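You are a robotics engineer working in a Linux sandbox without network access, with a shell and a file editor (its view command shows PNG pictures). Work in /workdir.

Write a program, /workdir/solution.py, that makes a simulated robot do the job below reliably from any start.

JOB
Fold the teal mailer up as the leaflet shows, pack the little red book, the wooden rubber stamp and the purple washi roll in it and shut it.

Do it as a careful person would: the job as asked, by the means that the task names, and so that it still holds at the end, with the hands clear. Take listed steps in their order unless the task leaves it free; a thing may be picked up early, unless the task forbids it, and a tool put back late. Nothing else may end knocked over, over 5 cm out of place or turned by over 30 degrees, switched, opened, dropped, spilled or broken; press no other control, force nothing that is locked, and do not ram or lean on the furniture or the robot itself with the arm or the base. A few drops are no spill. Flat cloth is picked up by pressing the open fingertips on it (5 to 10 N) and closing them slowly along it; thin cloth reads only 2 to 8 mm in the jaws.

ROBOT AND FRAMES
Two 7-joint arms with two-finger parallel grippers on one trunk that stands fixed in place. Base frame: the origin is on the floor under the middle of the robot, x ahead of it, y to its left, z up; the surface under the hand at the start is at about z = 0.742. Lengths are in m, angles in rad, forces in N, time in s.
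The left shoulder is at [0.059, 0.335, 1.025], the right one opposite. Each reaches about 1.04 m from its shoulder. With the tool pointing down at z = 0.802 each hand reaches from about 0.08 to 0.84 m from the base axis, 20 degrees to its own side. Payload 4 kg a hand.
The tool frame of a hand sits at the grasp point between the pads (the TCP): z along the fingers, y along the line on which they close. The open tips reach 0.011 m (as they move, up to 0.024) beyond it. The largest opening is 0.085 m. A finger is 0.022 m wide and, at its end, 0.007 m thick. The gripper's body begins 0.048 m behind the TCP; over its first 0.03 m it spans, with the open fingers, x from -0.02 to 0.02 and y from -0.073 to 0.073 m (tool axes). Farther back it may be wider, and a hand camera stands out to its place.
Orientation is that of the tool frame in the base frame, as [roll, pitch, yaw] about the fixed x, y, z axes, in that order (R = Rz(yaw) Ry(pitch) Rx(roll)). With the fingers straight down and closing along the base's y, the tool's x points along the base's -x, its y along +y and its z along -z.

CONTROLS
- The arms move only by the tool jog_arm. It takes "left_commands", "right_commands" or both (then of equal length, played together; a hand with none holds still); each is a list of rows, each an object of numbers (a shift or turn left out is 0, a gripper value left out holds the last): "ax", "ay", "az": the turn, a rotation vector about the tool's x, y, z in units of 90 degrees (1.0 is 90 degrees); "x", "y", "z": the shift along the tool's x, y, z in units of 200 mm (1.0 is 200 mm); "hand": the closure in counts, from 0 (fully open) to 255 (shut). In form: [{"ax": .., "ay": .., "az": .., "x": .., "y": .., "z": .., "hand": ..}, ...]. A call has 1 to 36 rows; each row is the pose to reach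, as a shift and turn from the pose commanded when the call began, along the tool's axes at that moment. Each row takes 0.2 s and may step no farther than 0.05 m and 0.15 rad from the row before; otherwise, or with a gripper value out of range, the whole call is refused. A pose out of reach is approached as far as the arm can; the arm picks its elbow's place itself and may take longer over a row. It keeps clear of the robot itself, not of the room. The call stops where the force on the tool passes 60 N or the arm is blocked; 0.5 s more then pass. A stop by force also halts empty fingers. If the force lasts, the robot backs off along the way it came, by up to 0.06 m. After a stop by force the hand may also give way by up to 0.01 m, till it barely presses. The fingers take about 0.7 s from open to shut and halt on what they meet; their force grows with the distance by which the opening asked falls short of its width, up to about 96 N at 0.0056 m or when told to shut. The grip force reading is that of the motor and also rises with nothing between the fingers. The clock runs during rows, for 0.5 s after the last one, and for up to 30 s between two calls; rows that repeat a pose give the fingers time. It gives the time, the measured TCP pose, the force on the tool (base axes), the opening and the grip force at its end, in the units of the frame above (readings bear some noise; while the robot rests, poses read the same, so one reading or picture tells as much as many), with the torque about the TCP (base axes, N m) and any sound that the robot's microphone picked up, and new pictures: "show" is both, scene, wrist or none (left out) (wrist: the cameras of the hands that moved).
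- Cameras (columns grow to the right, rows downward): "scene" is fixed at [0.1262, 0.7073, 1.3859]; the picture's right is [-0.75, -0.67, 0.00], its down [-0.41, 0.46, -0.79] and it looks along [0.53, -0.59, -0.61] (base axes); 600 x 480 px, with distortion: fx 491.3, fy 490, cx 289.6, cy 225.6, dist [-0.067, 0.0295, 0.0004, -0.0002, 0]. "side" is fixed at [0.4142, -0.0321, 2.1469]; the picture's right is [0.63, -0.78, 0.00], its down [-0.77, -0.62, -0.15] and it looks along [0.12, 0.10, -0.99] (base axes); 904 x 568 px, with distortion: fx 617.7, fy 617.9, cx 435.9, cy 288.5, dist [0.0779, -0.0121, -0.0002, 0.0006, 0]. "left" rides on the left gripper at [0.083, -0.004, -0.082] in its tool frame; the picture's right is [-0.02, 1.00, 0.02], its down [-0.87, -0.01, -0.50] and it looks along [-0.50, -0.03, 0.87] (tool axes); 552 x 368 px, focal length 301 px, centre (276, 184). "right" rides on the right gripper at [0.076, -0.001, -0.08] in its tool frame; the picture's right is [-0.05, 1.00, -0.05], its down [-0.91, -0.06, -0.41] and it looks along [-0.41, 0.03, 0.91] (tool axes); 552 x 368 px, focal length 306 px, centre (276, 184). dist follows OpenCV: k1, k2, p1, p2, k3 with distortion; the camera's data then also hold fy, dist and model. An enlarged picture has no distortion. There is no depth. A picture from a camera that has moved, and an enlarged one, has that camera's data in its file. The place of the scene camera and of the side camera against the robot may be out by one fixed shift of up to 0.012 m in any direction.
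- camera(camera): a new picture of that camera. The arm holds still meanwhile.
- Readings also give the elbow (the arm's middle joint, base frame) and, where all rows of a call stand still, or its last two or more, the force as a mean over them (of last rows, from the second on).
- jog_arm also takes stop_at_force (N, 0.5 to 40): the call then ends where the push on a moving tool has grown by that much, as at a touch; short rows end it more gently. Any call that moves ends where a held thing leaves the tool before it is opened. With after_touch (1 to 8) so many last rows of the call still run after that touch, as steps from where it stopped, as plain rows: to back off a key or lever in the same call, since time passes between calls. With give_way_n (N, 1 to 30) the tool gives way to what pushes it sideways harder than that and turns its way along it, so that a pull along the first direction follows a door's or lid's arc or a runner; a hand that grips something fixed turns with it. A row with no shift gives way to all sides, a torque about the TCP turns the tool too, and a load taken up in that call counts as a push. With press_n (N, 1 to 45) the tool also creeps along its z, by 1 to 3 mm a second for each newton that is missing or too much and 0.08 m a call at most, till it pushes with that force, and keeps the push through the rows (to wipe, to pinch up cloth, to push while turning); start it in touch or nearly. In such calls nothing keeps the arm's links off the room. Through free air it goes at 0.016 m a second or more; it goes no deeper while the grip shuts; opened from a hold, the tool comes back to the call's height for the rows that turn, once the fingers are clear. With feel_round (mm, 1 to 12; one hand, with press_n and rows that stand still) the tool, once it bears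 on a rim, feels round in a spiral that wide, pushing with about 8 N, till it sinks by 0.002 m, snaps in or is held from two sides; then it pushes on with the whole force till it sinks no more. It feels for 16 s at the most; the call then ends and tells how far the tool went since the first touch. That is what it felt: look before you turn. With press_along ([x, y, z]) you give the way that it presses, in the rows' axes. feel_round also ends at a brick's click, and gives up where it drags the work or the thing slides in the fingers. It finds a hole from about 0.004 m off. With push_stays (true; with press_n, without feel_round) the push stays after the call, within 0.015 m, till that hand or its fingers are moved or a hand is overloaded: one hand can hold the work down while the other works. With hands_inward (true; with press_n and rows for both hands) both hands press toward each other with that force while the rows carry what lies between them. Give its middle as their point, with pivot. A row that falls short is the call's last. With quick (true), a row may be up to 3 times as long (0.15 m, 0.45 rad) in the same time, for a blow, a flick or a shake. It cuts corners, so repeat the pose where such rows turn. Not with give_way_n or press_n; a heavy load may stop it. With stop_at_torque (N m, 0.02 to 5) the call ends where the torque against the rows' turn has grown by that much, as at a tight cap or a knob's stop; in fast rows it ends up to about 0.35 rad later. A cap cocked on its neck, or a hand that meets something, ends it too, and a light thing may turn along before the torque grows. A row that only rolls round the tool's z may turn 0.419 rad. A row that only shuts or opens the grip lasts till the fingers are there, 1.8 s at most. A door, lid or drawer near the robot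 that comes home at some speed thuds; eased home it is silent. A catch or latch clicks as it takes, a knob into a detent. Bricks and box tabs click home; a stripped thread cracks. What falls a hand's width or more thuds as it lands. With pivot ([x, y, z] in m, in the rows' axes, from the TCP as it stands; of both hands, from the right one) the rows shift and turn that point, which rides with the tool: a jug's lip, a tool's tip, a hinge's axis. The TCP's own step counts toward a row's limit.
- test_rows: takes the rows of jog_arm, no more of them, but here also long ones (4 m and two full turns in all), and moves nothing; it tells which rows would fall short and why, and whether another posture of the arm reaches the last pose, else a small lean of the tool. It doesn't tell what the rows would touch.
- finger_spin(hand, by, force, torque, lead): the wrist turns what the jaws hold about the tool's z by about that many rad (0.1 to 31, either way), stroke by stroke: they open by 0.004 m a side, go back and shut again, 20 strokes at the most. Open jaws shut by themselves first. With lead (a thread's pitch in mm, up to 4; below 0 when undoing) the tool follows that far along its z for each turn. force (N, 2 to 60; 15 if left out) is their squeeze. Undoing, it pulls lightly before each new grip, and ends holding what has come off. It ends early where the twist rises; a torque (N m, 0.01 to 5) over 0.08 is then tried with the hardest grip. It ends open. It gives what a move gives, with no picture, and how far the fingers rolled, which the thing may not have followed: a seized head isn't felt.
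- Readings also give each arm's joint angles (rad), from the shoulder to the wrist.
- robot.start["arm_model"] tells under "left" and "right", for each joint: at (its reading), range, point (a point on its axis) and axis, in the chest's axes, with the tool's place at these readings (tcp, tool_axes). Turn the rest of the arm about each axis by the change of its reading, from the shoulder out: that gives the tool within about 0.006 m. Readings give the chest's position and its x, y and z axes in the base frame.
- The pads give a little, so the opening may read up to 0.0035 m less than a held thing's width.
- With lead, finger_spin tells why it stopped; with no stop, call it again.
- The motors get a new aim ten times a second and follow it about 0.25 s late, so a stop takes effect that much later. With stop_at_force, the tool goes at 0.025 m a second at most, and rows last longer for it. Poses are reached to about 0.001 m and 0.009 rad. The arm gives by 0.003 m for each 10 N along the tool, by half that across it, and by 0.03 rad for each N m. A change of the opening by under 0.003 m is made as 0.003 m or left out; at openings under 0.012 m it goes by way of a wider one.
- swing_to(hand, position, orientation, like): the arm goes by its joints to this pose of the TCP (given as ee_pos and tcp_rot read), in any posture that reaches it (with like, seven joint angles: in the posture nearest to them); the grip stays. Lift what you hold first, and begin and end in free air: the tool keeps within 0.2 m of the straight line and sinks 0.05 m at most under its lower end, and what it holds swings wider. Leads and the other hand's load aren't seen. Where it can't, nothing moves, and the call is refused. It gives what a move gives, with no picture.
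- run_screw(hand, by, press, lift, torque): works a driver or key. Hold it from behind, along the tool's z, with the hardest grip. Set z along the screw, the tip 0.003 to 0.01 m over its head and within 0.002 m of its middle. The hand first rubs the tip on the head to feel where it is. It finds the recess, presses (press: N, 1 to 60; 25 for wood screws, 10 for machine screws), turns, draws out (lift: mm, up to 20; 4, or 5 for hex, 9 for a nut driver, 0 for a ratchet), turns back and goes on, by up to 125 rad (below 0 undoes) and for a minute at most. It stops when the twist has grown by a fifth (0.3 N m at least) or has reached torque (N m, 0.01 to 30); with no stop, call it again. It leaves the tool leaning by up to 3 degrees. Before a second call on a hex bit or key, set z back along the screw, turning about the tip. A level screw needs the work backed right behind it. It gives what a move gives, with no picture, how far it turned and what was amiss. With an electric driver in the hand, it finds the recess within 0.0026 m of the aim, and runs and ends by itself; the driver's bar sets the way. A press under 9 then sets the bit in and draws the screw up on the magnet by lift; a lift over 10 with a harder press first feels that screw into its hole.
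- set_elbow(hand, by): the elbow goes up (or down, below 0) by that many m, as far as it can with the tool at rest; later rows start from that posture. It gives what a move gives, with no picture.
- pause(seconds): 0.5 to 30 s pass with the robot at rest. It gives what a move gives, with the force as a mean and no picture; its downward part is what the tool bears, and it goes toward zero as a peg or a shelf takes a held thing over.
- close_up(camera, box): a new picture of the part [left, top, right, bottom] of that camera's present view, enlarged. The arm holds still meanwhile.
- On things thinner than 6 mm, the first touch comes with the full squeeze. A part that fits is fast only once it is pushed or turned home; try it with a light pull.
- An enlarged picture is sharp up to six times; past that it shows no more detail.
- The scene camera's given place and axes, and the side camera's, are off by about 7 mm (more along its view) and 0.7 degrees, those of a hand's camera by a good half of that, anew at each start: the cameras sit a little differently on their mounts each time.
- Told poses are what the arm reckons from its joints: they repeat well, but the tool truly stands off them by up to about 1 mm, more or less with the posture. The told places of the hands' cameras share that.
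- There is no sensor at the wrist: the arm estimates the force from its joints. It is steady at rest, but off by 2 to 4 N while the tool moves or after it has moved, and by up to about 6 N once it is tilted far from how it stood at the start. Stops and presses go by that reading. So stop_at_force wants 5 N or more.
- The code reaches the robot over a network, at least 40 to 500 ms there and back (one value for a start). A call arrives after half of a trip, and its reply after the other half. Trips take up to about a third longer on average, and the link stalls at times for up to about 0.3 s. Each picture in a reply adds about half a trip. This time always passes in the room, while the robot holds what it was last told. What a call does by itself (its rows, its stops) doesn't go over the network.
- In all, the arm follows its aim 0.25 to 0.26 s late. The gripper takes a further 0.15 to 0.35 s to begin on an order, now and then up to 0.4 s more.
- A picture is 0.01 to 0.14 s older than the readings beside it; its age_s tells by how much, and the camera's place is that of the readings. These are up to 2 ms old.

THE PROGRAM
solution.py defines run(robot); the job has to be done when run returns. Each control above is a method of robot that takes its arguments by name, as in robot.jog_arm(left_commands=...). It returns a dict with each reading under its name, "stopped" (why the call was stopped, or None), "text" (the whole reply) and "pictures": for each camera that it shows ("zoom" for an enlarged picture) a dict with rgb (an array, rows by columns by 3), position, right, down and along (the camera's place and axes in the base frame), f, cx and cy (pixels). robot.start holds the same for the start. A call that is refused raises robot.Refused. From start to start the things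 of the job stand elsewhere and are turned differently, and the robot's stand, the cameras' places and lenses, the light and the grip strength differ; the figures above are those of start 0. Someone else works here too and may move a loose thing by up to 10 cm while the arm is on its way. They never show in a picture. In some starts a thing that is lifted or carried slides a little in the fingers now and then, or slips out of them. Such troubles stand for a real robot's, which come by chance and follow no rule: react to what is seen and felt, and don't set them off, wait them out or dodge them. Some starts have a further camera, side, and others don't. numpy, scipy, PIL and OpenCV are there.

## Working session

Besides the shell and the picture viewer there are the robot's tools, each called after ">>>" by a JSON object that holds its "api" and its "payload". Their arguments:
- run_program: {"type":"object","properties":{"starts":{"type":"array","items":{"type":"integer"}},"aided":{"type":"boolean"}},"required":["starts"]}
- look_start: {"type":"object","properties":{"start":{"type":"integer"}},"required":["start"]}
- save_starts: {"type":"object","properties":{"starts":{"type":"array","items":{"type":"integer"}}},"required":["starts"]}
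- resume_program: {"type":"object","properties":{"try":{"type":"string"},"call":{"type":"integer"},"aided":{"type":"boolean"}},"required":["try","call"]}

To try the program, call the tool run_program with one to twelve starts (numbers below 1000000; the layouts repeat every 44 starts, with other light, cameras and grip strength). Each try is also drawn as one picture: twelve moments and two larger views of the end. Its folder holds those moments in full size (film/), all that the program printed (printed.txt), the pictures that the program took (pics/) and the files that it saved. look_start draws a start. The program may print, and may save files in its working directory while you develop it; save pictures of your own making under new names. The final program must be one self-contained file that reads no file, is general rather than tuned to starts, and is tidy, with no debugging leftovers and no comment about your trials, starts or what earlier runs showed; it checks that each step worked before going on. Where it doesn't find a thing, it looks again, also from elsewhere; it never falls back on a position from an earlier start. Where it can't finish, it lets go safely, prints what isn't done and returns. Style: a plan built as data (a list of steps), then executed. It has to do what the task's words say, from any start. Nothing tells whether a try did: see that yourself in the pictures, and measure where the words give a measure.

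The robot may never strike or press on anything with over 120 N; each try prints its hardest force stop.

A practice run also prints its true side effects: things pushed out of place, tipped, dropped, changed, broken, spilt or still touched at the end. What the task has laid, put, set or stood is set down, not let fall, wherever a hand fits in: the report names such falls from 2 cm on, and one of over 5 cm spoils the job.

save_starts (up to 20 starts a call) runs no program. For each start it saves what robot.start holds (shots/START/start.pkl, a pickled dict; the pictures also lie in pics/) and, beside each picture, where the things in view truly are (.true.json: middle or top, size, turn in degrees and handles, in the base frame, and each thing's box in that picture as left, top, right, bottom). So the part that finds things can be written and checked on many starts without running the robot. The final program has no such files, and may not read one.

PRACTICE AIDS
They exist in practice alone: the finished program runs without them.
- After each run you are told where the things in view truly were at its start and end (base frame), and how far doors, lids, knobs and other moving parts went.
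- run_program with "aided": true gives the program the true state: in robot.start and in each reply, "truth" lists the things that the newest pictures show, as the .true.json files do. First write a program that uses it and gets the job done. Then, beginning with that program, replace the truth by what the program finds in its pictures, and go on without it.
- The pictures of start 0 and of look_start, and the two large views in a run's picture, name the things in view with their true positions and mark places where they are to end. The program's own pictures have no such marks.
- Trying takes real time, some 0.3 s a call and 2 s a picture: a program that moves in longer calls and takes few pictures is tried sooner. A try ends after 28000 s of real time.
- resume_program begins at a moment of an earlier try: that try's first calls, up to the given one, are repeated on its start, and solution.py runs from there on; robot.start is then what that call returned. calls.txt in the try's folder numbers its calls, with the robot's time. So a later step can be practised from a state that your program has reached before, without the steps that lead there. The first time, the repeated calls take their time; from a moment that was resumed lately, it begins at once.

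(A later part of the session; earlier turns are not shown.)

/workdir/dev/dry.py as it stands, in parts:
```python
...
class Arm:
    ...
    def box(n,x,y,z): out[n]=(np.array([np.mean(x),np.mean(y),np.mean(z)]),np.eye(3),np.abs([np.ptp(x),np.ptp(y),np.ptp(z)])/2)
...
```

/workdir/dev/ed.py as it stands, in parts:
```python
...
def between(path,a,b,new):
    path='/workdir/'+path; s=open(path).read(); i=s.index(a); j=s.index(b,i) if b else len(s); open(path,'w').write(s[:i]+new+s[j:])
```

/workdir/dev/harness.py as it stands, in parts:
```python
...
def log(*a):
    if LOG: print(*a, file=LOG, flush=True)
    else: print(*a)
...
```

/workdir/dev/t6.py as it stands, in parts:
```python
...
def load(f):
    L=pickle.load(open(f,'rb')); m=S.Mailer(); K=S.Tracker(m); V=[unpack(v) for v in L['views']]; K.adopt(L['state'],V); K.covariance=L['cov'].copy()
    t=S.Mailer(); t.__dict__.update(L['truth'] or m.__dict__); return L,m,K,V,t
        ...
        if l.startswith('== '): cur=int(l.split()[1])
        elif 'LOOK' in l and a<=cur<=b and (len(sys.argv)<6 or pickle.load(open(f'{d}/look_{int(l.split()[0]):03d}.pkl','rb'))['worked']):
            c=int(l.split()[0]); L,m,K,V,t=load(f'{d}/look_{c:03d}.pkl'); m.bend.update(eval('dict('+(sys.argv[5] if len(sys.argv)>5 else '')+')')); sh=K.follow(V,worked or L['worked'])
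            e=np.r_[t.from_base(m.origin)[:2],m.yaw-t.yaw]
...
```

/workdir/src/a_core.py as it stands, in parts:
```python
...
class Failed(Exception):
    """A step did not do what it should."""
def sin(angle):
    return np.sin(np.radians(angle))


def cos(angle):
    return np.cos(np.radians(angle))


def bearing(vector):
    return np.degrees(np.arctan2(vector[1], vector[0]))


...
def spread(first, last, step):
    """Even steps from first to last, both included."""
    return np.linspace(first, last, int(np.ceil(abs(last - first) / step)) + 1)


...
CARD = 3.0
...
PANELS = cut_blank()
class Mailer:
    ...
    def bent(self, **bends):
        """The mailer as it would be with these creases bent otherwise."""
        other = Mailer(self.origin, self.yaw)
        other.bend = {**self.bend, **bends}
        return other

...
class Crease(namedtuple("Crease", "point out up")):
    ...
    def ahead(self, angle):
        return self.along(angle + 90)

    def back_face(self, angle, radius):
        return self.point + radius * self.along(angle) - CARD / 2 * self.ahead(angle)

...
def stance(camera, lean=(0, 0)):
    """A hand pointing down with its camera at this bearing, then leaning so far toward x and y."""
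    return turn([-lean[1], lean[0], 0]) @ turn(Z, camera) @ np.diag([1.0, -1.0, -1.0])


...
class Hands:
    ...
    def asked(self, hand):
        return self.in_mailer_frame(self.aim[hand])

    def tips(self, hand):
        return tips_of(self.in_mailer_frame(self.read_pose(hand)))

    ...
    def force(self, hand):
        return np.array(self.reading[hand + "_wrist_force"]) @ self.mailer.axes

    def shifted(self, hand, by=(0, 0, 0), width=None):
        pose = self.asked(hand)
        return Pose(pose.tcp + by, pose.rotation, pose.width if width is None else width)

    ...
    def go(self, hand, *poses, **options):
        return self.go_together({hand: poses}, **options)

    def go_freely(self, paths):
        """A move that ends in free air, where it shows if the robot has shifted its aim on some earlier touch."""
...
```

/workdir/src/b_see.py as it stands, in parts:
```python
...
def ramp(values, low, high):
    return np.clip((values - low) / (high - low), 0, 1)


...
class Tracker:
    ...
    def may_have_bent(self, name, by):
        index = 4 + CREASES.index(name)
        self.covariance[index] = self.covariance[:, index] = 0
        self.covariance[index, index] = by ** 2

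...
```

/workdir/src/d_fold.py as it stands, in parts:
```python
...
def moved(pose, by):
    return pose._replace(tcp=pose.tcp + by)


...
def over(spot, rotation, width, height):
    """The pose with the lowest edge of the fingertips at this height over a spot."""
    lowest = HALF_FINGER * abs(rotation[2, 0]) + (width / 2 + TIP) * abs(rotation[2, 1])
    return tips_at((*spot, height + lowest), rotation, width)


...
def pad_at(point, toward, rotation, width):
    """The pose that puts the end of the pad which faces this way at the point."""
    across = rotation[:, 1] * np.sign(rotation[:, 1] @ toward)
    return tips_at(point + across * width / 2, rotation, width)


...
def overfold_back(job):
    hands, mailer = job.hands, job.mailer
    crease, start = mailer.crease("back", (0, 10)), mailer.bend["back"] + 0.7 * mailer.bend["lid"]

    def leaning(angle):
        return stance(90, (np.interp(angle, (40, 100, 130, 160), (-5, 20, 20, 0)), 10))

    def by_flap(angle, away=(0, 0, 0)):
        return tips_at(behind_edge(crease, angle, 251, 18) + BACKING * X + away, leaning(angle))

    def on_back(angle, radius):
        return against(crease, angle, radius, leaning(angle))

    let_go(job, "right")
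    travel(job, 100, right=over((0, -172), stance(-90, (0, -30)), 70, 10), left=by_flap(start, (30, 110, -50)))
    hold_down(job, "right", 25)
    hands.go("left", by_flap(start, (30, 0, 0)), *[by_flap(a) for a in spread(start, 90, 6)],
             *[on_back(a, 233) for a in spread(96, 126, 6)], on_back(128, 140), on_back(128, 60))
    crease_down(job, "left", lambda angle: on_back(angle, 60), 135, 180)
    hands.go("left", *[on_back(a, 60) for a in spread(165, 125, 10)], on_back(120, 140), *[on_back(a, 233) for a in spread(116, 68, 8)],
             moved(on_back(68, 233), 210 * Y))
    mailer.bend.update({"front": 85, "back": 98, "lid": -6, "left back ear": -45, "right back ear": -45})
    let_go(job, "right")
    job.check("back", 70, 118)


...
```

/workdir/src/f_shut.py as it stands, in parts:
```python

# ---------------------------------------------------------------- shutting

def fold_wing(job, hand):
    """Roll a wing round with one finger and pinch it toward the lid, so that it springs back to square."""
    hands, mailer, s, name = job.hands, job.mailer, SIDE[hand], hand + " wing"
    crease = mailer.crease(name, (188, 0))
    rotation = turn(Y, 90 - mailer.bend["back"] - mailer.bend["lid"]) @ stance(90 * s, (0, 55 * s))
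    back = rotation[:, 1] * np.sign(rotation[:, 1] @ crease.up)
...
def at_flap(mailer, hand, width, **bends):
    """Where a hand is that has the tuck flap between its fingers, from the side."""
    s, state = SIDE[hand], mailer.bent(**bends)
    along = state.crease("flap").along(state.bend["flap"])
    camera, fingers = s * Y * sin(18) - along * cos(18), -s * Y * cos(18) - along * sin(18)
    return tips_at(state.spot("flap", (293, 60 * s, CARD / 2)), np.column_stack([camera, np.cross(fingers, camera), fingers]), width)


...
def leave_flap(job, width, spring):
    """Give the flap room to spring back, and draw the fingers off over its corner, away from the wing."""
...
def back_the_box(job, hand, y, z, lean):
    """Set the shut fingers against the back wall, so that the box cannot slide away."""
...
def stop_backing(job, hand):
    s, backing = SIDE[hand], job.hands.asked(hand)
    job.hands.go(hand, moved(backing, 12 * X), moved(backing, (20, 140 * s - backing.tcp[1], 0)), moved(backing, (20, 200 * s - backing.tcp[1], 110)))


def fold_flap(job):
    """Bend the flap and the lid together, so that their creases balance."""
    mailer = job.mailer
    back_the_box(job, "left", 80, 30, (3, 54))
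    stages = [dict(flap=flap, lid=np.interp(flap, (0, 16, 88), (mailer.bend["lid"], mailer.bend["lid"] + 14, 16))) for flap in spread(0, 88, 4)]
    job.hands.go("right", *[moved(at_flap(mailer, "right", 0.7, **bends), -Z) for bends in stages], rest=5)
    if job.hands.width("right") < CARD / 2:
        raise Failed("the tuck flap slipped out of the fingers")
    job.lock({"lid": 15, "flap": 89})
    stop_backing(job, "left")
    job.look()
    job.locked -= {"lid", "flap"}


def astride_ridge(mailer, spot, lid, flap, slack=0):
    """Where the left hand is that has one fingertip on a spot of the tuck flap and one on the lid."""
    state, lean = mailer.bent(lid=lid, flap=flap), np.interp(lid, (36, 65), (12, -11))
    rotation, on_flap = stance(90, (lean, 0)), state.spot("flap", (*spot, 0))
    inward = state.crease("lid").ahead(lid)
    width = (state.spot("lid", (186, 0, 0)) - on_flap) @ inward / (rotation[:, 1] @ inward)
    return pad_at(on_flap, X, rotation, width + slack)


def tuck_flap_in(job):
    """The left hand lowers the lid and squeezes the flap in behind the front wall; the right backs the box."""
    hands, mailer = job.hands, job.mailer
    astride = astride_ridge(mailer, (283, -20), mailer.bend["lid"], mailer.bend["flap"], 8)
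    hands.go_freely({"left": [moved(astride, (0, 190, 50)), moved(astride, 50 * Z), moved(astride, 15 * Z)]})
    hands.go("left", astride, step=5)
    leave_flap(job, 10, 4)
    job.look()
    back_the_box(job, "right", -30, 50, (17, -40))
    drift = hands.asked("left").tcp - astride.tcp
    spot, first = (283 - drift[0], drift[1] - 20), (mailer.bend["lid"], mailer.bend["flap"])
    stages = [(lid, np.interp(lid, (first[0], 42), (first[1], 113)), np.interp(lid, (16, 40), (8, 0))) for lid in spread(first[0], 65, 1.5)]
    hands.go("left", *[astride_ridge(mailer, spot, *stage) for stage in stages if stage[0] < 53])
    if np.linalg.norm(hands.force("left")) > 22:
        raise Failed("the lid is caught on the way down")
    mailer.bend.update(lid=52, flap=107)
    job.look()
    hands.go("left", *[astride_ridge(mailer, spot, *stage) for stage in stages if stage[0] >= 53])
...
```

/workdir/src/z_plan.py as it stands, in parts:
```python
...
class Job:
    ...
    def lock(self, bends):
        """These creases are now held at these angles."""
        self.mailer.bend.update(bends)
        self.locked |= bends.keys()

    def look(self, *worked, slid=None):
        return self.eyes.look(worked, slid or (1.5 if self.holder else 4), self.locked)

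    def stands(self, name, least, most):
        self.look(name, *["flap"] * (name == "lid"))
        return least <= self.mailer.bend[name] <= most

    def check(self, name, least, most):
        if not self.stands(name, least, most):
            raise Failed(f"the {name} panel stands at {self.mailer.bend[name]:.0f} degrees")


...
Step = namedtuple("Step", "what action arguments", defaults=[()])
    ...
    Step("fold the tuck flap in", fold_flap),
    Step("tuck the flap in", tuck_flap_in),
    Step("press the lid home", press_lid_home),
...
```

```bash
cd /workdir && for s in 45 48 51 52 55; do dev/s 43 $s 29 31 | grep -v "go_freely\|stop_backing\|File\|\^\^\|raise " | cut -c1-170; done
```

```text
# 043_start45
== 29 fold the tuck flap in
353 LOOK(2 0 0) 0.97
354 595s back_the_box L(71.8 80.5 30.8) e(-0.3 0.5 0.8) F(2 0 1) w0.0
355 602s fold_flap R(-14.9 -60.1 174.9) e(0.0 -0.2 1.2) F(-3 -1 3) w2.7 g58
359 LOOK(3 2 -1) 0.93 lid=15 flap=89
== 30 tuck the flap in
361 611s tuck_flap_in L(20.2 -20.2 174.0) e(-0.1 -0.2 0.5) F(0 1 1) w50.0
362 614s leave_flap R(-18.3 -61.2 177.9) e(-0.4 0.5 0.2) F(-5 0 0) w18.0
363 616s leave_flap R(-66.9 -157.3 166.5) e(-0.3 -0.2 0.4) F(-5 2 0) w18.0 T(0.1 -0.1 -0.9)
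366 LOOK(4 -1 0) 0.92 ERR(0.4 -1.6 -0.1) flap=83
370 LOOK(1 0 0) 0.91
371 624s back_the_box R(73.1 -31.0 50.6) e(1.1 -1.0 0.6) F(-2 1 1) w0.0
372 629s tuck_flap_in L(-13.9 -19.3 106.0) e(-0.9 0.4 1.9) F(-1 0 6) w67.3 g2
375 LOOK(4 0 0) 0.82 ERR(0.7 -2.0 -0.4) lid=55 flap=107[102]
376 632s tuck_flap_in L(-20.1 -19.4 87.0) e(-4.6 0.3 0.8) F(-7 -1 4) w71.7 g5
379 LOOK(5 1 -1) 0.91 lid=72[69] flap=83[95]
== 31 press the lid home
380 635s press_lid_home L(-27.3 -20.1 92.7) e(-0.9 0.3 0.9) F(-1 -2 2) w78.5
381 638s press_lid_home L(-30.9 -20.8 79.8) e(1.7 -0.4 2.7) F(1 0 4) w78.5
385 LOOK(-5 0 0) 0.72 ERR(0.5 -1.2 -0.2) lid=85 flap=94[58]
386 644s press_lid_home L(-38.0 -0.2 105.1) e(1.5 -0.3 4.5) F(1 0 8) w29.9 g63
387 649s press_lid_home L(-37.5 -1.2 78.3) e(2.2 -1.2 13.2) F(1 -1 24) w0.0
388 650s press_lid_home L(-39.9 5.6 105.7) e(0.1 -94.5 -94.3) F(2 0 1) w0.0 J(0.5 0.5 0.2 1.8 -0.2 0.8 -1.7)
   ! stopped in row 4 (left hand): the held thing left the tool
389 651s press_lid_home L(-40.1 40.7 140.7) e(-0.1 -59.3 -59.3) F(1 -1 0) w0.0 J(0.4 0.4 0.3 1.8 -0.1 0.9 -1.6) R(88.8 -184.6 159.4) e(0.4 0.3 -0.6) F(-2 0 0) w0.0 J(0.3 
   ! stopped in row 5 (left hand): the held thing left the tool
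390 654s press_lid_home L(-40.1 99.9 200.1) e(-0.1 -0.2 0.1) F(3 -1 0) w0.0 R(87.8 -185.1 160.5) e(-0.5 -0.2 0.5) F(-4 1 0) w0.0
<run_path>.Failed: the lid does not go all the way down

# 043_start48
== 29 fold the tuck flap in
347 LOOK(-1 -1 0) 0.97 rt=90
348 628s back_the_box L(70.9 80.9 31.0) e(-1.2 0.9 1.0) F(0 2 0) w0.0
349 635s fold_flap R(-15.4 -60.4 174.7) e(-0.4 -0.5 0.9) F(1 -2 3) w2.9 g47
353 LOOK(-1 1 0) 0.95 lid=15 flap=89 rt=90[86]
== 30 tuck the flap in
356 646s tuck_flap_in L(19.9 -19.6 173.6) e(-0.2 0.3 0.2) F(-3 1 -1) w50.0
357 649s leave_flap R(-14.9 -61.3 176.8) e(-0.0 -0.8 -0.7) F(3 -1 -2) w18.0
358 652s leave_flap R(-64.5 -154.9 165.3) e(-0.0 0.6 -0.6) F(5 -1 -1) w18.0
361 LOOK(2 0 0) 0.95 flap=85
365 LOOK(0 0 0) 0.95
366 660s back_the_box R(72.6 -30.7 49.9) e(0.5 -0.7 -0.1) F(3 -3 0) w0.0
367 666s tuck_flap_in L(-12.2 -20.4 111.7) e(-0.6 0.2 1.1) F(-3 0 3) w57.2 g3
370 LOOK(4 0 0) 0.97 ERR(1.5 -1.1 -0.3) lid=52 flap=107[111] book(2 45 10 -2)
371 669s tuck_flap_in L(-16.6 -20.3 92.7) e(-0.4 0.4 0.9) F(-3 0 2) w63.5
374 LOOK(0 0 0) 0.91 ERR(1.4 -0.8 -0.2) lid=64[61]
== 31 press the lid home
375 673s press_lid_home L(-25.1 -20.4 93.6) e(1.1 0.3 1.5) F(2 1 2) w79.2 g3
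376 676s press_lid_home L(-32.2 -20.4 79.4) e(0.2 0.3 2.1) F(0 -2 4) w78.8
380 LOOK(-2 0 -0) 0.72 lid=85 flap=94[63]
381 682s press_lid_home L(-39.8 -0.2 105.5) e(-0.3 -0.1 4.8) F(-4 1 10) w32.4 g47
382 685s press_lid_home L(-37.8 -0.8 79.9) e(1.9 -0.8 14.9) F(-1 0 3) w0.0 J(0.5 0.5 0.2 1.9 -0.2 0.7 -1.7)
   ! stopped in row 9 (left hand): the held thing left the tool
383 689s press_lid_home L(-37.5 -0.8 77.7) e(2.2 -0.8 12.7) F(-5 1 31) w0.0 R(91.0 -185.0 161.1) e(0.3 -1.0 1.1) F(1 -1 -1) w0.0
384 690s press_lid_home L(-39.4 5.2 103.5) e(0.5 -94.8 -96.5) F(0 1 0) w0.0 J(0.5 0.5 0.3 1.9 -0.2 0.8 -1.7)
   ! stopped in row 4 (left hand): the held thing left the tool
385 694s press_lid_home L(-40.3 100.2 199.3) e(-0.4 0.2 -0.7) F(-1 -1 -1) w0.0 R(91.0 -184.1 160.3) e(0.4 -0.1 0.3) F(1 -2 -1) w0.0
<run_path>.Failed: the lid does not go all the way down

# 043_start51
== 29 fold the tuck flap in
352 LOOK(2 0 0) 0.95 flap=0
353 645s back_the_box L(72.0 79.8 30.0) e(-0.1 -0.2 0.0) F(3 0 -2) w0.0
354 651s fold_flap R(-16.3 -60.5 174.4) e(-0.2 -0.6 1.0) F(4 0 4) w2.7 g41
358 LOOK(0 -1 0) 0.96 lid=15 flap=89
== 30 tuck the flap in
360 661s tuck_flap_in L(19.6 -20.2 173.8) e(0.3 -0.2 0.7) F(0 1 2) w50.0
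361 664s leave_flap R(-16.4 -59.1 177.3) e(0.3 -0.1 0.3) F(5 2 0) w18.0
362 666s leave_flap R(-66.8 -153.9 165.5) e(-0.3 0.1 0.4) F(5 4 -1) w18.0
365 LOOK(-1 -1 0) 0.92 flap=85
369 LOOK(1 1 0) 0.96
370 675s back_the_box R(72.4 -29.9 50.4) e(0.4 0.1 0.4) F(2 2 -2) w0.0
371 681s tuck_flap_in L(-10.8 -20.3 114.1) e(1.9 0.3 3.0) F(2 1 3) w55.5 g4
374 LOOK(3 0 0) 0.90 lid=50 flap=107
375 685s tuck_flap_in L(-17.0 -20.0 94.5) e(0.2 0.7 1.2) F(-1 -1 4) w60.7
378 LOOK(0 0 -0) 0.90 lid=62 flap=108[114]
== 31 press the lid home
379 688s press_lid_home L(-24.2 -19.0 94.1) e(1.6 0.7 1.7) F(3 0 4) w79.3 g3
380 692s press_lid_home L(-31.0 -19.0 79.6) e(1.2 0.7 2.2) F(0 0 4) w78.5
384 LOOK(-2 0 -0) 0.80 lid=85 flap=94[64]
385 698s press_lid_home L(-39.9 0.4 101.0) e(0.1 0.4 1.0) F(1 0 1) w0.0 J(0.5 0.5 0.2 1.9 -0.2 0.8 -1.7)
   ! stopped in row 6 (left hand): the held thing left the tool
386 700s press_lid_home L(-40.4 -0.5 99.9) e(-0.4 -0.5 -0.1) F(0 1 0) w0.0 R(91.2 -183.6 159.9) e(0.3 0.5 -0.1) F(-1 2 0) w0.0
387 704s press_lid_home L(-39.1 -0.5 76.2) e(0.7 -0.4 11.2) F(-4 4 26) w0.0
388 708s press_lid_home L(-41.1 99.9 199.7) e(-1.2 -0.1 -0.3) F(0 0 -2) w0.0
<run_path>.Failed: the lid does not go all the way down

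# 043_start52
== 29 fold the tuck flap in
351 LOOK(0 0 0) 0.93
352 606s back_the_box L(72.0 80.2 31.0) e(0.1 0.3 0.9) F(3 0 -2) w0.0
353 612s fold_flap R(-14.6 -60.0 175.1) e(-0.7 -0.0 1.0) F(1 -1 4) w2.9 g82 T(0.0 0.3 0.9)
357 LOOK(10 1 0) 0.84 lid=15[19] flap=89[82]
== 30 tuck the flap in
359 622s tuck_flap_in L(12.6 -20.4 170.4) e(0.2 -0.4 0.4) F(1 1 2) w50.7
360 625s leave_flap R(-25.0 -60.7 177.6) e(-0.1 -0.0 -0.3) F(3 0 -3) w17.9
361 627s leave_flap R(-75.0 -155.2 166.0) e(-1.0 0.6 0.5) F(2 1 -2) w17.9
364 LOOK(9 -2 1) 0.63 back=97[91] lid=12[24] flap=77[71] stamp(-24 -28 11 90)
368 LOOK(3 1 0) 0.74
369 635s back_the_box R(72.3 -30.9 49.6) e(0.3 -0.8 -0.4) F(1 -1 -4) w0.0
370 641s tuck_flap_in L(-12.7 -20.5 86.3) e(-0.7 -0.8 3.6) F(-5 1 8) w85.5 g10
373 LOOK(7 -3 1) 0.78 ERR(2.3 -0.8 1.2) back=94[91] lid=62[68] flap=106[95] roll(26 -34 11 45)
374 644s tuck_flap_in L(-17.1 -20.1 86.6) e(-6.0 -0.5 12.5) F(-2 1 4) w82.7 g3 J(0.5 0.6 0.3 1.8 -0.3 0.8 -1.7)
   ! stopped in row 3 (left hand): the held thing left the tool
375 646s tuck_flap_in L(-17.2 -19.9 76.6) e(-7.5 -0.2 1.8) F(-15 2 10) w84.0 g16 R(73.5 -32.6 50.0) e(7.9 -4.7 0.2) F(16 -1 -2) w0.0
378 LOOK(5 -2 0) 0.84 ERR(1.6 -0.7 0.8) lid=77 flap=108[88]
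<run_path>.Failed: the lid panel stands at 77 degrees

# 043_start55
== 29 fold the tuck flap in
351 LOOK(0 0 0) 0.90
352 621s back_the_box L(71.3 81.1 30.9) e(-0.7 1.1 0.9) F(1 -5 -1) w0.0
353 627s fold_flap R(-16.0 -60.4 174.1) e(-1.0 -0.4 0.4) F(0 3 2) w2.8 g28
357 LOOK(3 0 1) 0.91 lid=15 flap=89 stamp(-27 -28 12 90)
== 30 tuck the flap in
359 637s tuck_flap_in L(16.8 -18.7 173.2) e(-0.7 1.3 0.7) F(1 -4 1) w51.3
360 640s leave_flap R(-18.9 -59.7 177.7) e(0.7 -0.2 0.0) F(2 3 -1) w17.9
361 643s leave_flap R(-69.7 -153.2 166.0) e(0.6 1.0 0.3) F(3 3 0) w17.9
364 LOOK(0 -1 1) 0.87 flap=82
368 LOOK(0 0 0) 0.90
369 650s back_the_box R(72.2 -29.7 50.4) e(0.1 0.3 0.4) F(-1 0 -1) w0.0
370 656s tuck_flap_in L(-15.8 -18.7 110.7) e(-1.1 1.5 2.2) F(-2 -2 5) w59.1 g3
373 LOOK(3 0 0) 0.92 lid=52 flap=107 book(-2 50 11 -2)
374 659s tuck_flap_in L(-19.7 -18.7 92.1) e(-1.6 1.5 2.0) F(-3 -3 4) w62.8 g3
377 LOOK(1 0 0) 0.95 lid=64 flap=108
== 31 press the lid home
378 662s press_lid_home L(-25.6 -17.2 94.3) e(1.0 1.6 2.5) F(3 -5 3) w78.9 g2
379 665s press_lid_home L(-33.1 -17.5 79.8) e(-0.2 1.2 2.8) F(0 -4 2) w78.9
383 LOOK(-3 0 -1) 0.81 lid=84 flap=94
384 670s press_lid_home L(-40.9 1.2 101.0) e(-0.9 1.2 1.0) F(0 -4 0) w0.0
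385 675s press_lid_home L(-40.6 1.2 71.7) e(-0.7 1.2 6.7) F(-2 -2 12) w0.0
386 678s press_lid_home L(-40.5 101.2 200.9) e(-0.6 1.2 0.9) F(1 -5 -2) w0.0
389 LOOK(0 0 -0) 0.83 lid=91 flap=85[90]
```

```bash
cd /workdir && dev/v 43:51:378 43:51:384 43:48:374 460
```

```text
(no output)
```

View /tmp/a.png

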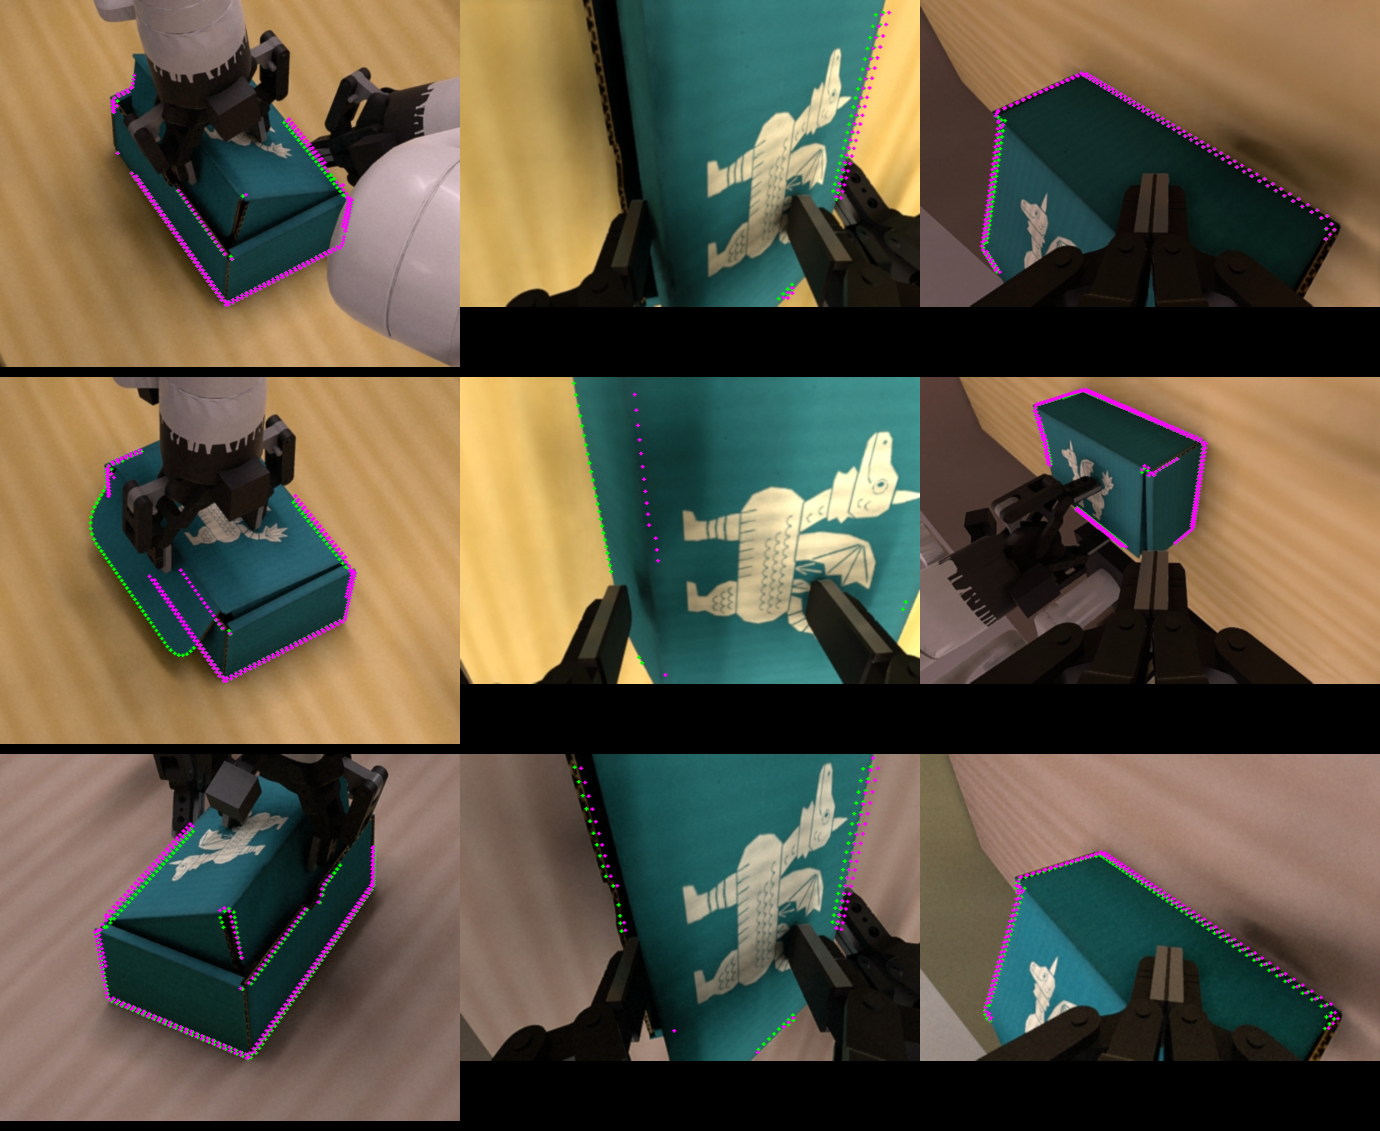

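```bash
cd /workdir && cat > dev/tt <<'E'
#!/usr/bin/env python3
# dev/tt 'glob' a b name,name : truth at each look (x = shift along the mailer's x since the look before)
import sys,glob,pickle,numpy as np
a,b=int(sys.argv[2]),int(sys.argv[3]); names=sys.argv[4].split(',')
for d in sorted(glob.glob('/workdir/runs/'+sys.argv[1])):
    cur=0; o=[]; last=None; p=None
    for l in open(d+'/log.txt'):
        if l.startswith('== '): cur=int(l.split()[1])
        elif 'LOOK' in l and a<=cur<=b:
            t=pickle.load(open(f'{d}/look_{int(l.split()[0]):03d}.pkl','rb'))['truth']
            if not t: o.append('-'); continue
            y=np.radians(t['yaw']); v={**t['bend'],'x':0 if p is None else (t['origin']-p)@[np.cos(y),np.sin(y),0]}; p=t['origin']
            o.append((f'[{cur}] ' if cur!=last else '')+','.join(f'{v[n]:.0f}' for n in names)); last=cur
    print(d.split('/')[-1].replace('_start',':'),' '.join(o))
E
chmod +x dev/tt; dev/tt '043*' 20 31 back; dev/tt '043*' 28 31 x,lid,flap;  dev/tt '043*5[12]' 20 31 front
```

```text
043:44 [20] 91 [22] 90 [23] 90 [24] 90 [25] 90 90 [26] 90 90 [27] 90 90 [28] 90 90 [29] 90 90 [30] 90 90 91 91 [31] 91 90
043:45 [20] 89 [22] 89 [23] 89 [24] 89 [25] 88 88 [26] 87 88 [27] 90 90 [28] 90 89 [29] 90 89 [30] 91 91 91 91 [31] 91
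043:46 [20] 90 [22] 90 [23] 90 [24] 90 [25] 88 88 [26] 88 88 [27] 90 90 [28] 89 89 [29] 90 89 [30] 91 91 91 91 [31] 91 91
043:47 [20] 90 [22] 90 [23] 90 [24] 90 [25] 89 88 [26] 88 89 [27] 90 90 [28] 90 90 [29] 91 90 [30] 91 91 91 91 [31] 91 91
043:48 [20] 90 [22] 90 [23] 90 [24] 90 [25] 89 89 [26] 89 90 [27] 90 90 [28] 90 90 [29] 90 89 [30] 90 90 91 91 [31] 91
043:50 [20] 89 [22] 89 [23] 89 [24] 89 [25] 89 88 [26] 89 88 [27] 90 90 [28] 90 89 [29] 91 90 [30] 91 91 91 91 [31] 91 91
043:51 [20] 90 [22] 90 [23] 90 [24] 90 [25] 88 89 [26] 88 88 [27] 90 90 [28] 90 90 [29] 90 89 [30] 90 90 91 91 [31] 91
043:52 [20] 90 [22] 90 [23] 90 [24] 86 [25] 86 88 [26] 88 88 [27] 90 90 [28] 89 89 [29] 90 89 [30] 91 91 91 91
043:53 [20] 90 [22] 90 [23] 90 [24] 90 [25] 89 90 [26] 90 90 [27] 90 90 [28] 90 90 [29] 91 90 [30] 91 91 91 91 [31] 91 90
043:55 [20] 90 [22] 90 [23] 90 [24] 90 [25] 89 89 [26] 89 88 [27] 90 90 [28] 89 89 [29] 90 89 [30] 91 91 91 91 [31] 91 91
043:56 [20] 89 [22] 89 [23] 89 [24] 89 [25] 88 88 [26] 88 88 [27] 90 90 [28] 89 89 [29] 90 89 [30] 91 91 91 91 [31] 91 92
043:57 [20] 90 [22] 90 [23] 90 [24] 90 [25] 89 89 [26] 89 88 [27] 90 90 [28] 89 89 [29] 90 90 [30] 90 90 91 91 [31] 91 90
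043:44 [28] 0,-18,1 -0,-18,1 [29] 0,-18,1 -1,16,88 [30] -0,16,84 0,16,84 0,49,111 0,58,111 [31] 0,82,97 0,92,90
043:45 [28] 0,-6,-0 -1,-6,0 [29] 1,-5,-0 4,14,89 [30] 3,16,83 1,16,82 4,56,102 5,69,95 [31] -5,84,58
043:46 [28] 0,-5,-0 0,-5,-0 [29] 1,-4,-1 1,14,88 [30] 2,15,84 0,15,83 3,52,107 0,64,110 [31] -3,86,93 0,92,90
043:47 [28] 0,-6,0 2,-6,-0 [29] 2,-6,-1 -1,14,89 [30] 0,14,84 0,14,84 2,52,108 1,63,111 [31] -3,88,91 0,92,90
043:48 [28] 0,-4,-1 -5,-5,1 [29] -0,-5,1 -1,13,90 [30] 2,14,86 0,14,86 3,50,111 0,61,114 [31] -1,84,63
043:50 [28] 0,-21,-0 -0,-21,-0 [29] 0,-21,-0 0,15,88 [30] -0,14,85 0,14,85 0,50,113 1,61,113 [31] 0,83,96 0,92,90
043:51 [28] 0,-4,0 -1,-5,0 [29] 3,-4,-0 -1,14,90 [30] 0,14,85 0,14,85 3,48,108 1,60,114 [31] -2,84,64
043:52 [28] 0,5,-0 0,4,-0 [29] -0,4,-0 11,19,82 [30] 8,24,71 2,25,68 5,68,95 6,76,88
043:53 [28] 0,-20,1 1,-20,0 [29] 0,-20,0 1,15,88 [30] 0,15,86 0,15,86 -0,52,109 0,60,113 [31] 0,85,94 0,92,90
043:55 [28] 0,-5,1 -1,-6,2 [29] 0,-5,1 3,16,87 [30] 1,16,82 0,16,81 3,52,105 0,63,110 [31] -3,85,94 0,92,90
043:56 [28] 0,-9,1 -1,-10,1 [29] 0,-9,1 0,15,88 [30] 0,14,82 0,14,82 4,54,106 0,66,111 [31] -2,86,93 0,92,90
043:57 [28] 0,-3,-0 -1,-4,0 [29] 2,-3,-1 -0,16,88 [30] -0,16,84 0,16,84 2,51,107 0,63,109 [31] -3,86,94 0,92,90
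043:51 [20] 90 [22] 89 [23] 90 [24] 90 [25] 90 90 [26] 90 90 [27] 90 90 [28] 90 90 [29] 90 90 [30] 90 90 90 90 [31] 90
043:52 [20] 90 [22] 89 [23] 89 [24] 89 [25] 90 90 [26] 90 90 [27] 90 90 [28] 90 90 [29] 90 90 [30] 90 90 91 91
```

```bash
cd /workdir && dev/n 43 | grep -v "^3[01]:" | cut -c1-140; dev/s 43 52 5 8 | grep "LOOK\|crease_down\|overfold" | cut -c1-130 | tail -18
```

```text
#### 44
22: ! stopped in row 8 (right hand): the force on the tool changed by as much as was asked
lift calls 5 9 looks 1 3 0 4 4 3 4 4 2 2 t 713s
#### 45
23: SEAT 0.88 scale - 1 (-0.4 2.0 8.7) tilt 7
lift calls 7 10 looks 1 3 0 4 4 3 2 2 2 2 t 654s
#### 46
lift calls 8 10 looks 1 3 0 4 4 3 2 2 2 2 t 831s
#### 47
lift calls 5 9 looks 1 3 0 4 4 3 2 2 2 2 t 722s
#### 48
2: 0 FIND roll NONE (78 -450 11 0)
lift calls 7 9 looks 1 3 0 4 4 3 2 2 2 2 t 694s
#### 50
22: ! stopped in row 8 (right hand): the force on the tool changed by as much as was asked
24: 282 FIND roll 0.78 (-10 -422 22 -0) w49.5 ERR(4 -2 -2 0 -2)
lift calls 5 9 looks 1 3 0 4 4 3 2 2 2 2 t 795s
#### 51
2: 0 FIND stamp NONE (-82 -433 13 0)
2: 2 FIND roll NONE (-166 -419 13 0)
lift calls 5 10 looks 1 3 0 4 4 3 2 2 2 2 t 708s
#### 52
11: LOST
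24: ! stopped in row 8 (right hand): the force on the tool changed by as much as was asked
lift calls 8 10 looks 1 3 0 4 4 3 2 2 2 2 t 646s
#### 53
2: 0 FIND stamp NONE (-187 -373 20 0)
2: 2 FIND roll NONE (-265 -374 19 0)
7: ! stopped in row 3 (left hand): the held thing left the tool
lift calls 5 10 looks 1 3 0 4 4 3 3 2 2 2 t 663s
#### 55
2: 0 FIND roll NONE (-296 -351 15 0)
lift calls 6 9 looks 1 3 0 4 4 3 2 2 2 2 t 678s
#### 56
2: 0 FIND roll NONE (-342 -312 15 0)
22: ! stopped in row 5 (right hand): the force on the tool changed by as much as was asked
lift calls 6 4 looks 1 3 0 3 4 3 2 2 2 2 t 618s
#### 57
lift calls 6 9 looks 1 3 0 4 4 3 2 2 2 2 t 637s
88 155s crease_down L(15.8 9.9 44.2) e(2.5 -0.1 3.2) F(3 3 7) w0.0 rF(-3 -1 22)
89 157s crease_down L(14.0 10.1 43.1) e(3.7 0.2 6.4) F(6 3 11) w0.0 rF(-3 -1 22)
90 159s crease_down L(12.6 10.2 41.7) e(5.2 0.3 9.5) F(6 3 18) w0.0 rF(-3 -1 22)
91 161s crease_down L(11.2 10.0 40.6) e(6.3 0.2 13.2) F(7 3 26) w0.0 rF(-3 -1 22)
92 162s crease_down L(10.1 10.0 38.7) e(7.3 0.1 16.7) F(6 6 34) w0.0 rF(-3 -1 22)
93 164s crease_down L(9.5 10.0 37.7) e(6.8 0.1 15.7) F(5 5 32) w0.0 rF(-3 -1 22)
94 165s crease_down L(9.3 10.0 37.3) e(6.5 0.1 15.3) F(5 5 32) w0.0 rF(-3 -1 22)
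95 166s crease_down L(8.9 10.0 36.8) e(6.1 0.0 14.8) F(5 5 31) w0.0 rF(-3 -1 22)
96 168s crease_down L(8.1 9.9 35.5) e(6.9 -0.0 19.1) F(4 5 40) w0.0 rF(-3 -1 22)
97 169s crease_down L(7.8 9.9 35.0) e(6.5 -0.0 18.6) F(4 5 39) w0.0 rF(-3 -1 22)
98 170s crease_down L(7.5 10.0 34.4) e(6.3 0.1 18.0) F(4 5 38) w0.0 rF(-3 -1 22)
99 172s crease_down L(7.2 10.0 34.0) e(6.0 0.1 17.6) F(4 5 37) w0.0 rF(-3 -1 22)
100 173s crease_down L(6.8 10.0 33.5) e(5.6 0.0 17.1) F(3 4 36) w0.0 rF(-3 -1 22)
101 174s crease_down L(6.6 9.9 33.3) e(5.5 -0.0 16.9) F(3 4 35) w0.0 rF(-3 -1 22)
102 175s crease_down L(6.4 9.9 33.0) e(5.2 -0.1 16.6) F(3 4 34) w0.0 rF(-3 -1 22)
103 181s crease_down L(5.6 10.0 31.2) e(4.5 0.0 14.8) F(3 4 31) w0.0 rF(-3 -1 22)
104 187s overfold_back L(161.6 219.5 211.2) e(0.7 -0.5 -0.5) F(0 2 0) w0.0 rF(-2 -1 22)
108 LOOK(-3 -1 0) 0.93 front=83 back=100[92] lid=-5[7] flap=5[2] lbe=-45 rbe=-45[-19]
```

```bash
cd /workdir && git status 2>/dev/null | head -3; ls runs | tail -3; grep -n "spanning" src/*.py; dev/s 43 52 9 11 | grep "LOOK\|LOST\|==" | cut -c1-160; sed -n 1,200p dev/dry.py | head -c 2500
```

```text
043_start55
043_start56
043_start57
== 9 take hold of the front wall
114 LOOK(1 0 0) 0.88 front=87
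== 10 draw the mailer out
119 LOOK(0 0 0) 0.83 back=95[88] lw=-3[0] rw=-3[-0]
== 11 fold the left ears in
123 LOOK(0 -0 0) 0.73 lbe=-45[-19]
   LOST
127 LOOK(0 0 0) 0.55 back=81 lid=-7
133 LOOK(0 0 0) 0.78 back=80[72] lbe=97[93] rbe=-45
139 LOOK(0 -0 0) 0.80 lfe=97 rbe=-45[-15]
"""offline reach / clearance check: python3 dev/dry.py [x y yaw] ; uses solution.py's make_job/PLAN"""
import sys, pickle, numpy as np, importlib.util
from scipy.spatial.transform import Rotation as Rot
np.set_printoptions(precision=2,suppress=True,linewidth=170)
def load(path='/workdir/solution.py'):
    spec=importlib.util.spec_from_file_location('sol',path); S=importlib.util.module_from_spec(spec); spec.loader.exec_module(S); return S
S=load()
def rod(a,t):
    K=np.array([[0,-a[2],a[1]],[a[2],0,-a[0]],[-a[1],a[0],0]]); return np.eye(3)+np.sin(t)*K+(1-np.cos(t))*K@K
class Arm:
    def __init__(s,m,chest):
        s.at=np.array(m['at']); s.lim=np.array(m['range']); s.P=(np.array(m['point'])+chest)*1000; s.A=np.array(m['axis']); s.A/=np.linalg.norm(s.A,axis=1)[:,None]
        s.t=(np.array(m['tcp'])+chest)*1000; s.R=np.array(m['tool_axes']).T; s.q=s.at.copy()
    def fk(s,q):
        R=np.eye(3); t=np.zeros(3); P=[];A=[]
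        for i in range(7):
            P.append(R@s.P[i]+t); A.append(R@s.A[i]); Q=rod(s.A[i],q[i]-s.at[i]); t=t+R@(s.P[i]-Q@s.P[i]); R=R@Q
        return R@s.t+t,R@s.R,np.array(P),np.array(A)
    def ik(s,p,R,sd):
        q=s.q
        for it in range(14):
            t,Q,P,A=s.fk(q); e=np.r_[(p-t)/300,Rot.from_matrix(R@Q.T).as_rotvec()]
            J=np.r_[np.cross(A,t-P).T/300,A.T]
            Ji=J.T@np.linalg.inv(J@J.T+2e-3*np.eye(6))
            g=np.zeros(7)
            if it<8:
                g[:3]=np.cross(A[:3],P[3]-P[:3])@np.array([0,0.3*sd,1])/400*0.05
                g+=0.3*(np.clip(s.lim[:,0]+0.2-q,0,9)-np.clip(q-s.lim[:,1]+0.2,0,9))*[1,1,1,0,1,1,1]
            d=Ji@e+(np.eye(7)-Ji@J)@g; q=np.clip(q+d*min(1,0.15/max(abs(d).max(),1e-9)),s.lim[:,0],s.lim[:,1]); q[3]=max(q[3],0.2)
        s.q=q; t,Q,s.pts,A=s.fk(q)
        return np.linalg.norm(p-t),np.minimum(q-s.lim[:,0],s.lim[:,1]-q)
def parts(w):
    w=max(w,0); e=S.tip_reach(w); h=w/2; out={}
    def box(n,x,y,z): out[n]=(np.array([np.mean(x),np.mean(y),np.mean(z)]),np.eye(3),np.abs([np.ptp(x),np.ptp(y),np.ptp(z)])/2)
    def bar(n,a,b,hx,ht):
        a=np.array([0,*a]);b=np.array([0,*b]); d=(b-a)/np.linalg.norm(b-a); out[n]=((a+b)/2,np.column_stack([[1,0,0],np.cross(d,[1,0,0]),d]),np.array([hx,ht,np.linalg.norm(b-a)/2+3]))
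    for s in (1,-1):
        box(f'pad{s}',(-11,11),(s*h,s*(h+7)),(e-37.5,e)); box(f'backing{s}',(-7,7),(s*(h+7),s*(h+12)),(e-40,e-9))
        box(f'knuckle{s}',(-14,14),(s*(h+3),s*(h+31)),(e-50,e-38))
        f=w/85; bar(f'link{s}',(s*(h+26),e-43),(s*(
```

```bash
cd /workdir && export OMP_NUM_THREADS=1 && python3 - <<'E'
s=open('dev/t6.py').read()
s=s.replace("; sh=K.follow","; [K.may_have_bent(n,0) for n in os.environ.get('LOCK','').split(',') if n]; sh=K.follow").replace("(len(sys.argv)<6 or ","('W' not in os.environ or ")
open('dev/t6.py','w').write(s)
E
LOCK=back python3 dev/t6.py '043_*' 30 30 lid,flap 'back=90.5' > /tmp/o1 &
W=1 python3 dev/t6.py '043_*' 8 8 'back,lid,left back ear,right back ear' > /tmp/o2; wait; cat /tmp/o1 /tmp/o2 | sed 's/043_start//'
```

```text
44 16[16] 84[84] 0.90 | 16[16] 84[84] 0.92 | 49[49] 98[111] 0.88 | 58[58] 101[111] 0.94
45 16[16] 82[83] 0.94 | 16[16] 81[82] 0.91 | 56[56] 100[102] 0.96 | 70[69] 85[95] 0.91
46 15[15] 83[84] 0.89 | 15[15] 83[83] 0.80 | 52[52] 107[107] 0.89 | 65[64] 109[110] 0.89
47 14[14] 84[84] 0.90 | 14[14] 84[84] 0.89 | 52[52] 107[108] 0.94 | 63[63] 108[111] 0.94
48 14[14] 85[86] 0.95 | 13[14] 85[86] 0.96 | 51[50] 108[111] 0.96 | 61[61] 108[114] 0.95
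50 14[14] 85[85] 0.94 | 15[14] 85[85] 0.96 | 50[50] 111[113] 0.94 | 61[61] 109[113] 0.97
51 14[14] 85[85] 0.91 | 13[14] 84[85] 0.95 | 48[48] 109[108] 0.93 | 60[60] 108[114] 0.93
52 23[24] 70[71] 0.80 | 26[25] 68[68] 0.90 | 68[68] 94[95] 0.94 | 77[76] 100[88] 0.91
53 15[15] 85[86] 0.91 | 15[15] 85[86] 0.92 | 51[52] 107[109] 0.93 | 60[60] 93[113] 0.90
55 16[16] 81[82] 0.86 | 16[16] 81[81] 0.88 | 52[52] 107[105] 0.90 | 63[63] 108[110] 0.91
56 14[14] 81[82] 0.93 | 14[14] 81[82] 0.96 | 54[54] 107[106] 0.97 | 67[66] 108[111] 0.97
57 15[16] 83[84] 0.90 | 15[16] 83[84] 0.91 | 51[51] 93[107] 0.94 | 64[63] 97[109] 0.95
44 98[97] -18[-16] -46[-45] -44[-44] 0.96
45 104[100] -10[-5] -50[-45] -47[-44] 0.94
46 100[100] -4[-5] -44[-45] -44[-44] 0.85
47 99[100] -4[-6] -46[-45] -45[-45] 0.92
48 99[100] -2[-5] -46[-44] -44[-44] 0.95
50 97[97] -17[-16] -46[-45] -45[-45] 0.96
51 99[100] -3[-4] -45[-45] -46[-45] 0.94
52 96[92] 1[7] -23[-45] -45[-19] 0.93
53 94[97] -13[-16] -42[-45] -45[-45] 0.95
55 99[100] -3[-4] -45[-44] -45[-44] 0.93
56 99[100] -6[-6] -45[-44] -46[-44] 0.92
57 100[100] -4[-4] -46[-44] -44[-44] 0.95
```

```bash
cd /workdir && export OMP_NUM_THREADS=1 && cp -r src /tmp/src_043 && python3 - <<'E'
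import sys; sys.path.insert(0,'dev'); from ed import *
between('src/f_shut.py','def fold_flap(job):',None,'''def fold_flap(job):
    """Bend the flap square with the lid about upright, where its spring does least to shove the box."""
    mailer, start = job.mailer, job.mailer.bend["lid"]
    job.lock({"back": 90.5})
    back_the_box(job, "left", 80, 30, (3, 54))
    stages = [dict(flap=flap, lid=np.interp(flap, (0, 16, 88), (start, min(start + 14, 7), 7))) for flap in spread(0, 88, 4)]
    job.hands.go("right", *[moved(at_flap(mailer, "right", 0.7, **bends), -Z) for bends in stages], rest=5)
    if job.hands.width("right") < CARD / 2:
        raise Failed("the tuck flap slipped out of the fingers")
    mailer.bend.update(lid=6, flap=89)
    stop_backing(job, "left")
    job.look()


def astride_ridge(mailer, radius, y, lid, flap, slack=0):
    """Where the left hand is that has one fingertip on the tuck flap, this far from its crease, and one on the lid."""
    state, rotation = mailer.bent(lid=lid, flap=flap), stance(90, (min(12, 48 - lid), 0))
    on_flap, inward = state.crease("flap", (0, y)).back_face(flap, radius), state.crease("lid").ahead(lid)
    width = (state.crease("lid").back_face(lid, 0) - on_flap) @ inward / (rotation[:, 1] @ inward)
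    return pad_at(on_flap, X, rotation, width + slack)


def take_ridge(job):
    """The left hand takes the lid over by its bent edge, which frees the right to back the box."""
    hands, mailer = job.hands, job.mailer
    astride = astride_ridge(mailer, 36, -20, mailer.bend["lid"], mailer.bend["flap"], 8)
    hands.go_freely({"left": [moved(astride, (0, 190, 50)), moved(astride, 50 * Z), moved(astride, 15 * Z)]})
    hands.go("left", astride, step=5)
    leave_flap(job, 10, 4)
    job.check("lid", -10, 35, "flap")
    back_the_box(job, "right", -30, 50, (17, -40))


def lower_ridge(job, goal):
    """Lower the lid toward this angle and squeeze the flap in, from wherever the fingertip bears on it now."""
    hands, mailer = job.hands, job.mailer
    tip = hands.tips("left") - hands.asked("left").rotation[:, 1] * hands.width("left") / 2
    crease = mailer.crease("flap", (0, tip[1]))
    offset = np.array([crease.out, crease.up]) @ (tip - crease.point)
    radius, lid, flap = np.linalg.norm(offset), mailer.bend["lid"], bearing(offset) + 2
    slack = hands.width("left") - astride_ridge(mailer, radius, tip[1], lid, flap).width
    last = min(goal, np.degrees(np.arccos((radius + 9) / LID)))
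    parts = {angle: ramp(angle, lid, max(42, lid + 4)) for angle in spread(lid, max(last, lid + 4), 1.5)}
    hands.go("left", *[astride_ridge(mailer, radius, tip[1], angle, flap + (TUCKED - flap) * part, slack * (1 - part)) for angle, part in parts.items()], rest=2)
    if np.linalg.norm(hands.force("left")) > 22:
        raise Failed("the lid is caught on the way down")
    mailer.bend.update(lid=last, flap=TUCKED - 3)
    job.check("lid", last - 15, last + 15, "flap")


def tuck_flap_in(job):
    """Bring the flap's edge in behind the front wall. One finger then stays over that wall as a guide while the other lowers the lid."""
    hands, mailer, y = job.hands, job.mailer, job.hands.tips("left")[1]

    def guiding(lid):
        guide, on_lid = np.array([np.interp(lid, (66, 84), (-57, -65)), y, 81]), mailer.crease("lid", (0, y)).back_face(lid, 61)
        span = on_lid - guide
        return pad_at(guide, X, stance(90, (-bearing(span[::2]), 0)), np.linalg.norm(span))

    lower_ridge(job, 44)
    lower_ridge(job, 67)
    hands.go("left", *map(guiding, spread(68, 89, 1.5)), step=3)
    stop_backing(job, "right")
    mailer.bend.update(lid=87, flap=92)
    job.check("flap", 80, 120)


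def press_lid_home(job):
    hands, above = job.hands, over((-40, 0), stance(90), 0, 100)
    hands.go("left", hands.shifted("left", 30 * Z), above, rest=4)
    hands.go("left", moved(above, -35 * Z), step=5, rest=14)
    home = hands.tips("left")[2] < 76
    job.mailer.bend.update(lid=90, flap=90)
    hands.go("left", above, moved(above, (0, 100, 100)), step=15)
    if not home:
        raise Failed("the lid does not go all the way down")
    job.check("lid", 85, 97, "flap")
''')
sub('src/f_shut.py','''shutting

''','''shutting

LID = PANELS["flap"].hinge[0] - PANELS["lid"].hinge[0]
TUCKED = 122


''')
sub('src/z_plan.py','''    def stands(self, name, least, most):
        self.look(name, *["flap"] * (name == "lid"))''','''    def stands(self, name, least, most, *others):
        """Whether a crease is seen to be bent within these bounds, after work on it and maybe on others."""
        self.look(name, *others)''','''    def check(self, name, least, most):
        if not self.stands(name, least, most):''','''    def check(self, name, least, most, *others):
        if not self.stands(name, least, most, *others):''','''    Step("tuck the flap in",''','''    Step("change hands", take_ridge),
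    Step("tuck the flap in",''')
sub('src/d_fold.py','job.check("back", 70, 118)','job.check("back", 70, 118, "lid", "left back ear", "right back ear")')
E
SIDE=1 dev/b2 && python3 dev/dry.py 470 240 20 29 32 | tail -32 | cut -c1-200
```

```text
29 fold the tuck flap in
  t=549.7 l n= 3 back:0(pad-1@2) left back ear:1(pad-1@2) left outer:-1(pad-1@2)
  t=556.2 r n=28 flap:-1(pad1@0)
30 change hands
  t=564.7 l n= 3 HANDS (29, 'pad-1/pad-1') flap:0(pad-1@2)
  t=567.8 r n=11 HANDS (29, 'pad-1/pad-1') flap:2(pad-1@0)
  t=575.5 r n= 3 HANDS (28, 'link-1/pad1') back:2(pad-1@2) lid:4(block@2) right wing:4(block@2)
31 tuck the flap in
  t=582.2 l n=29 HANDS (15, 'link1/link-1') flap:-5(pad-1@7) lid:-7(knuckle1@14)
  t=586.9 l n=19 HANDS (26, 'link1/link-1') lid:-4(pad1@4) flap:-1(pad-1@0)
  t=591.2 l n=17 lid:-5(pad1@5) flap:3(pad-1@0) front:3(pad-1@1)
32 press the lid home
  t=600.9 l n=21 lid:-5(pad1@4) flap:3(backing-1@5)
  t=604.4 l n=13 lid:1(pad1@0)
time 604.4000000000002
```

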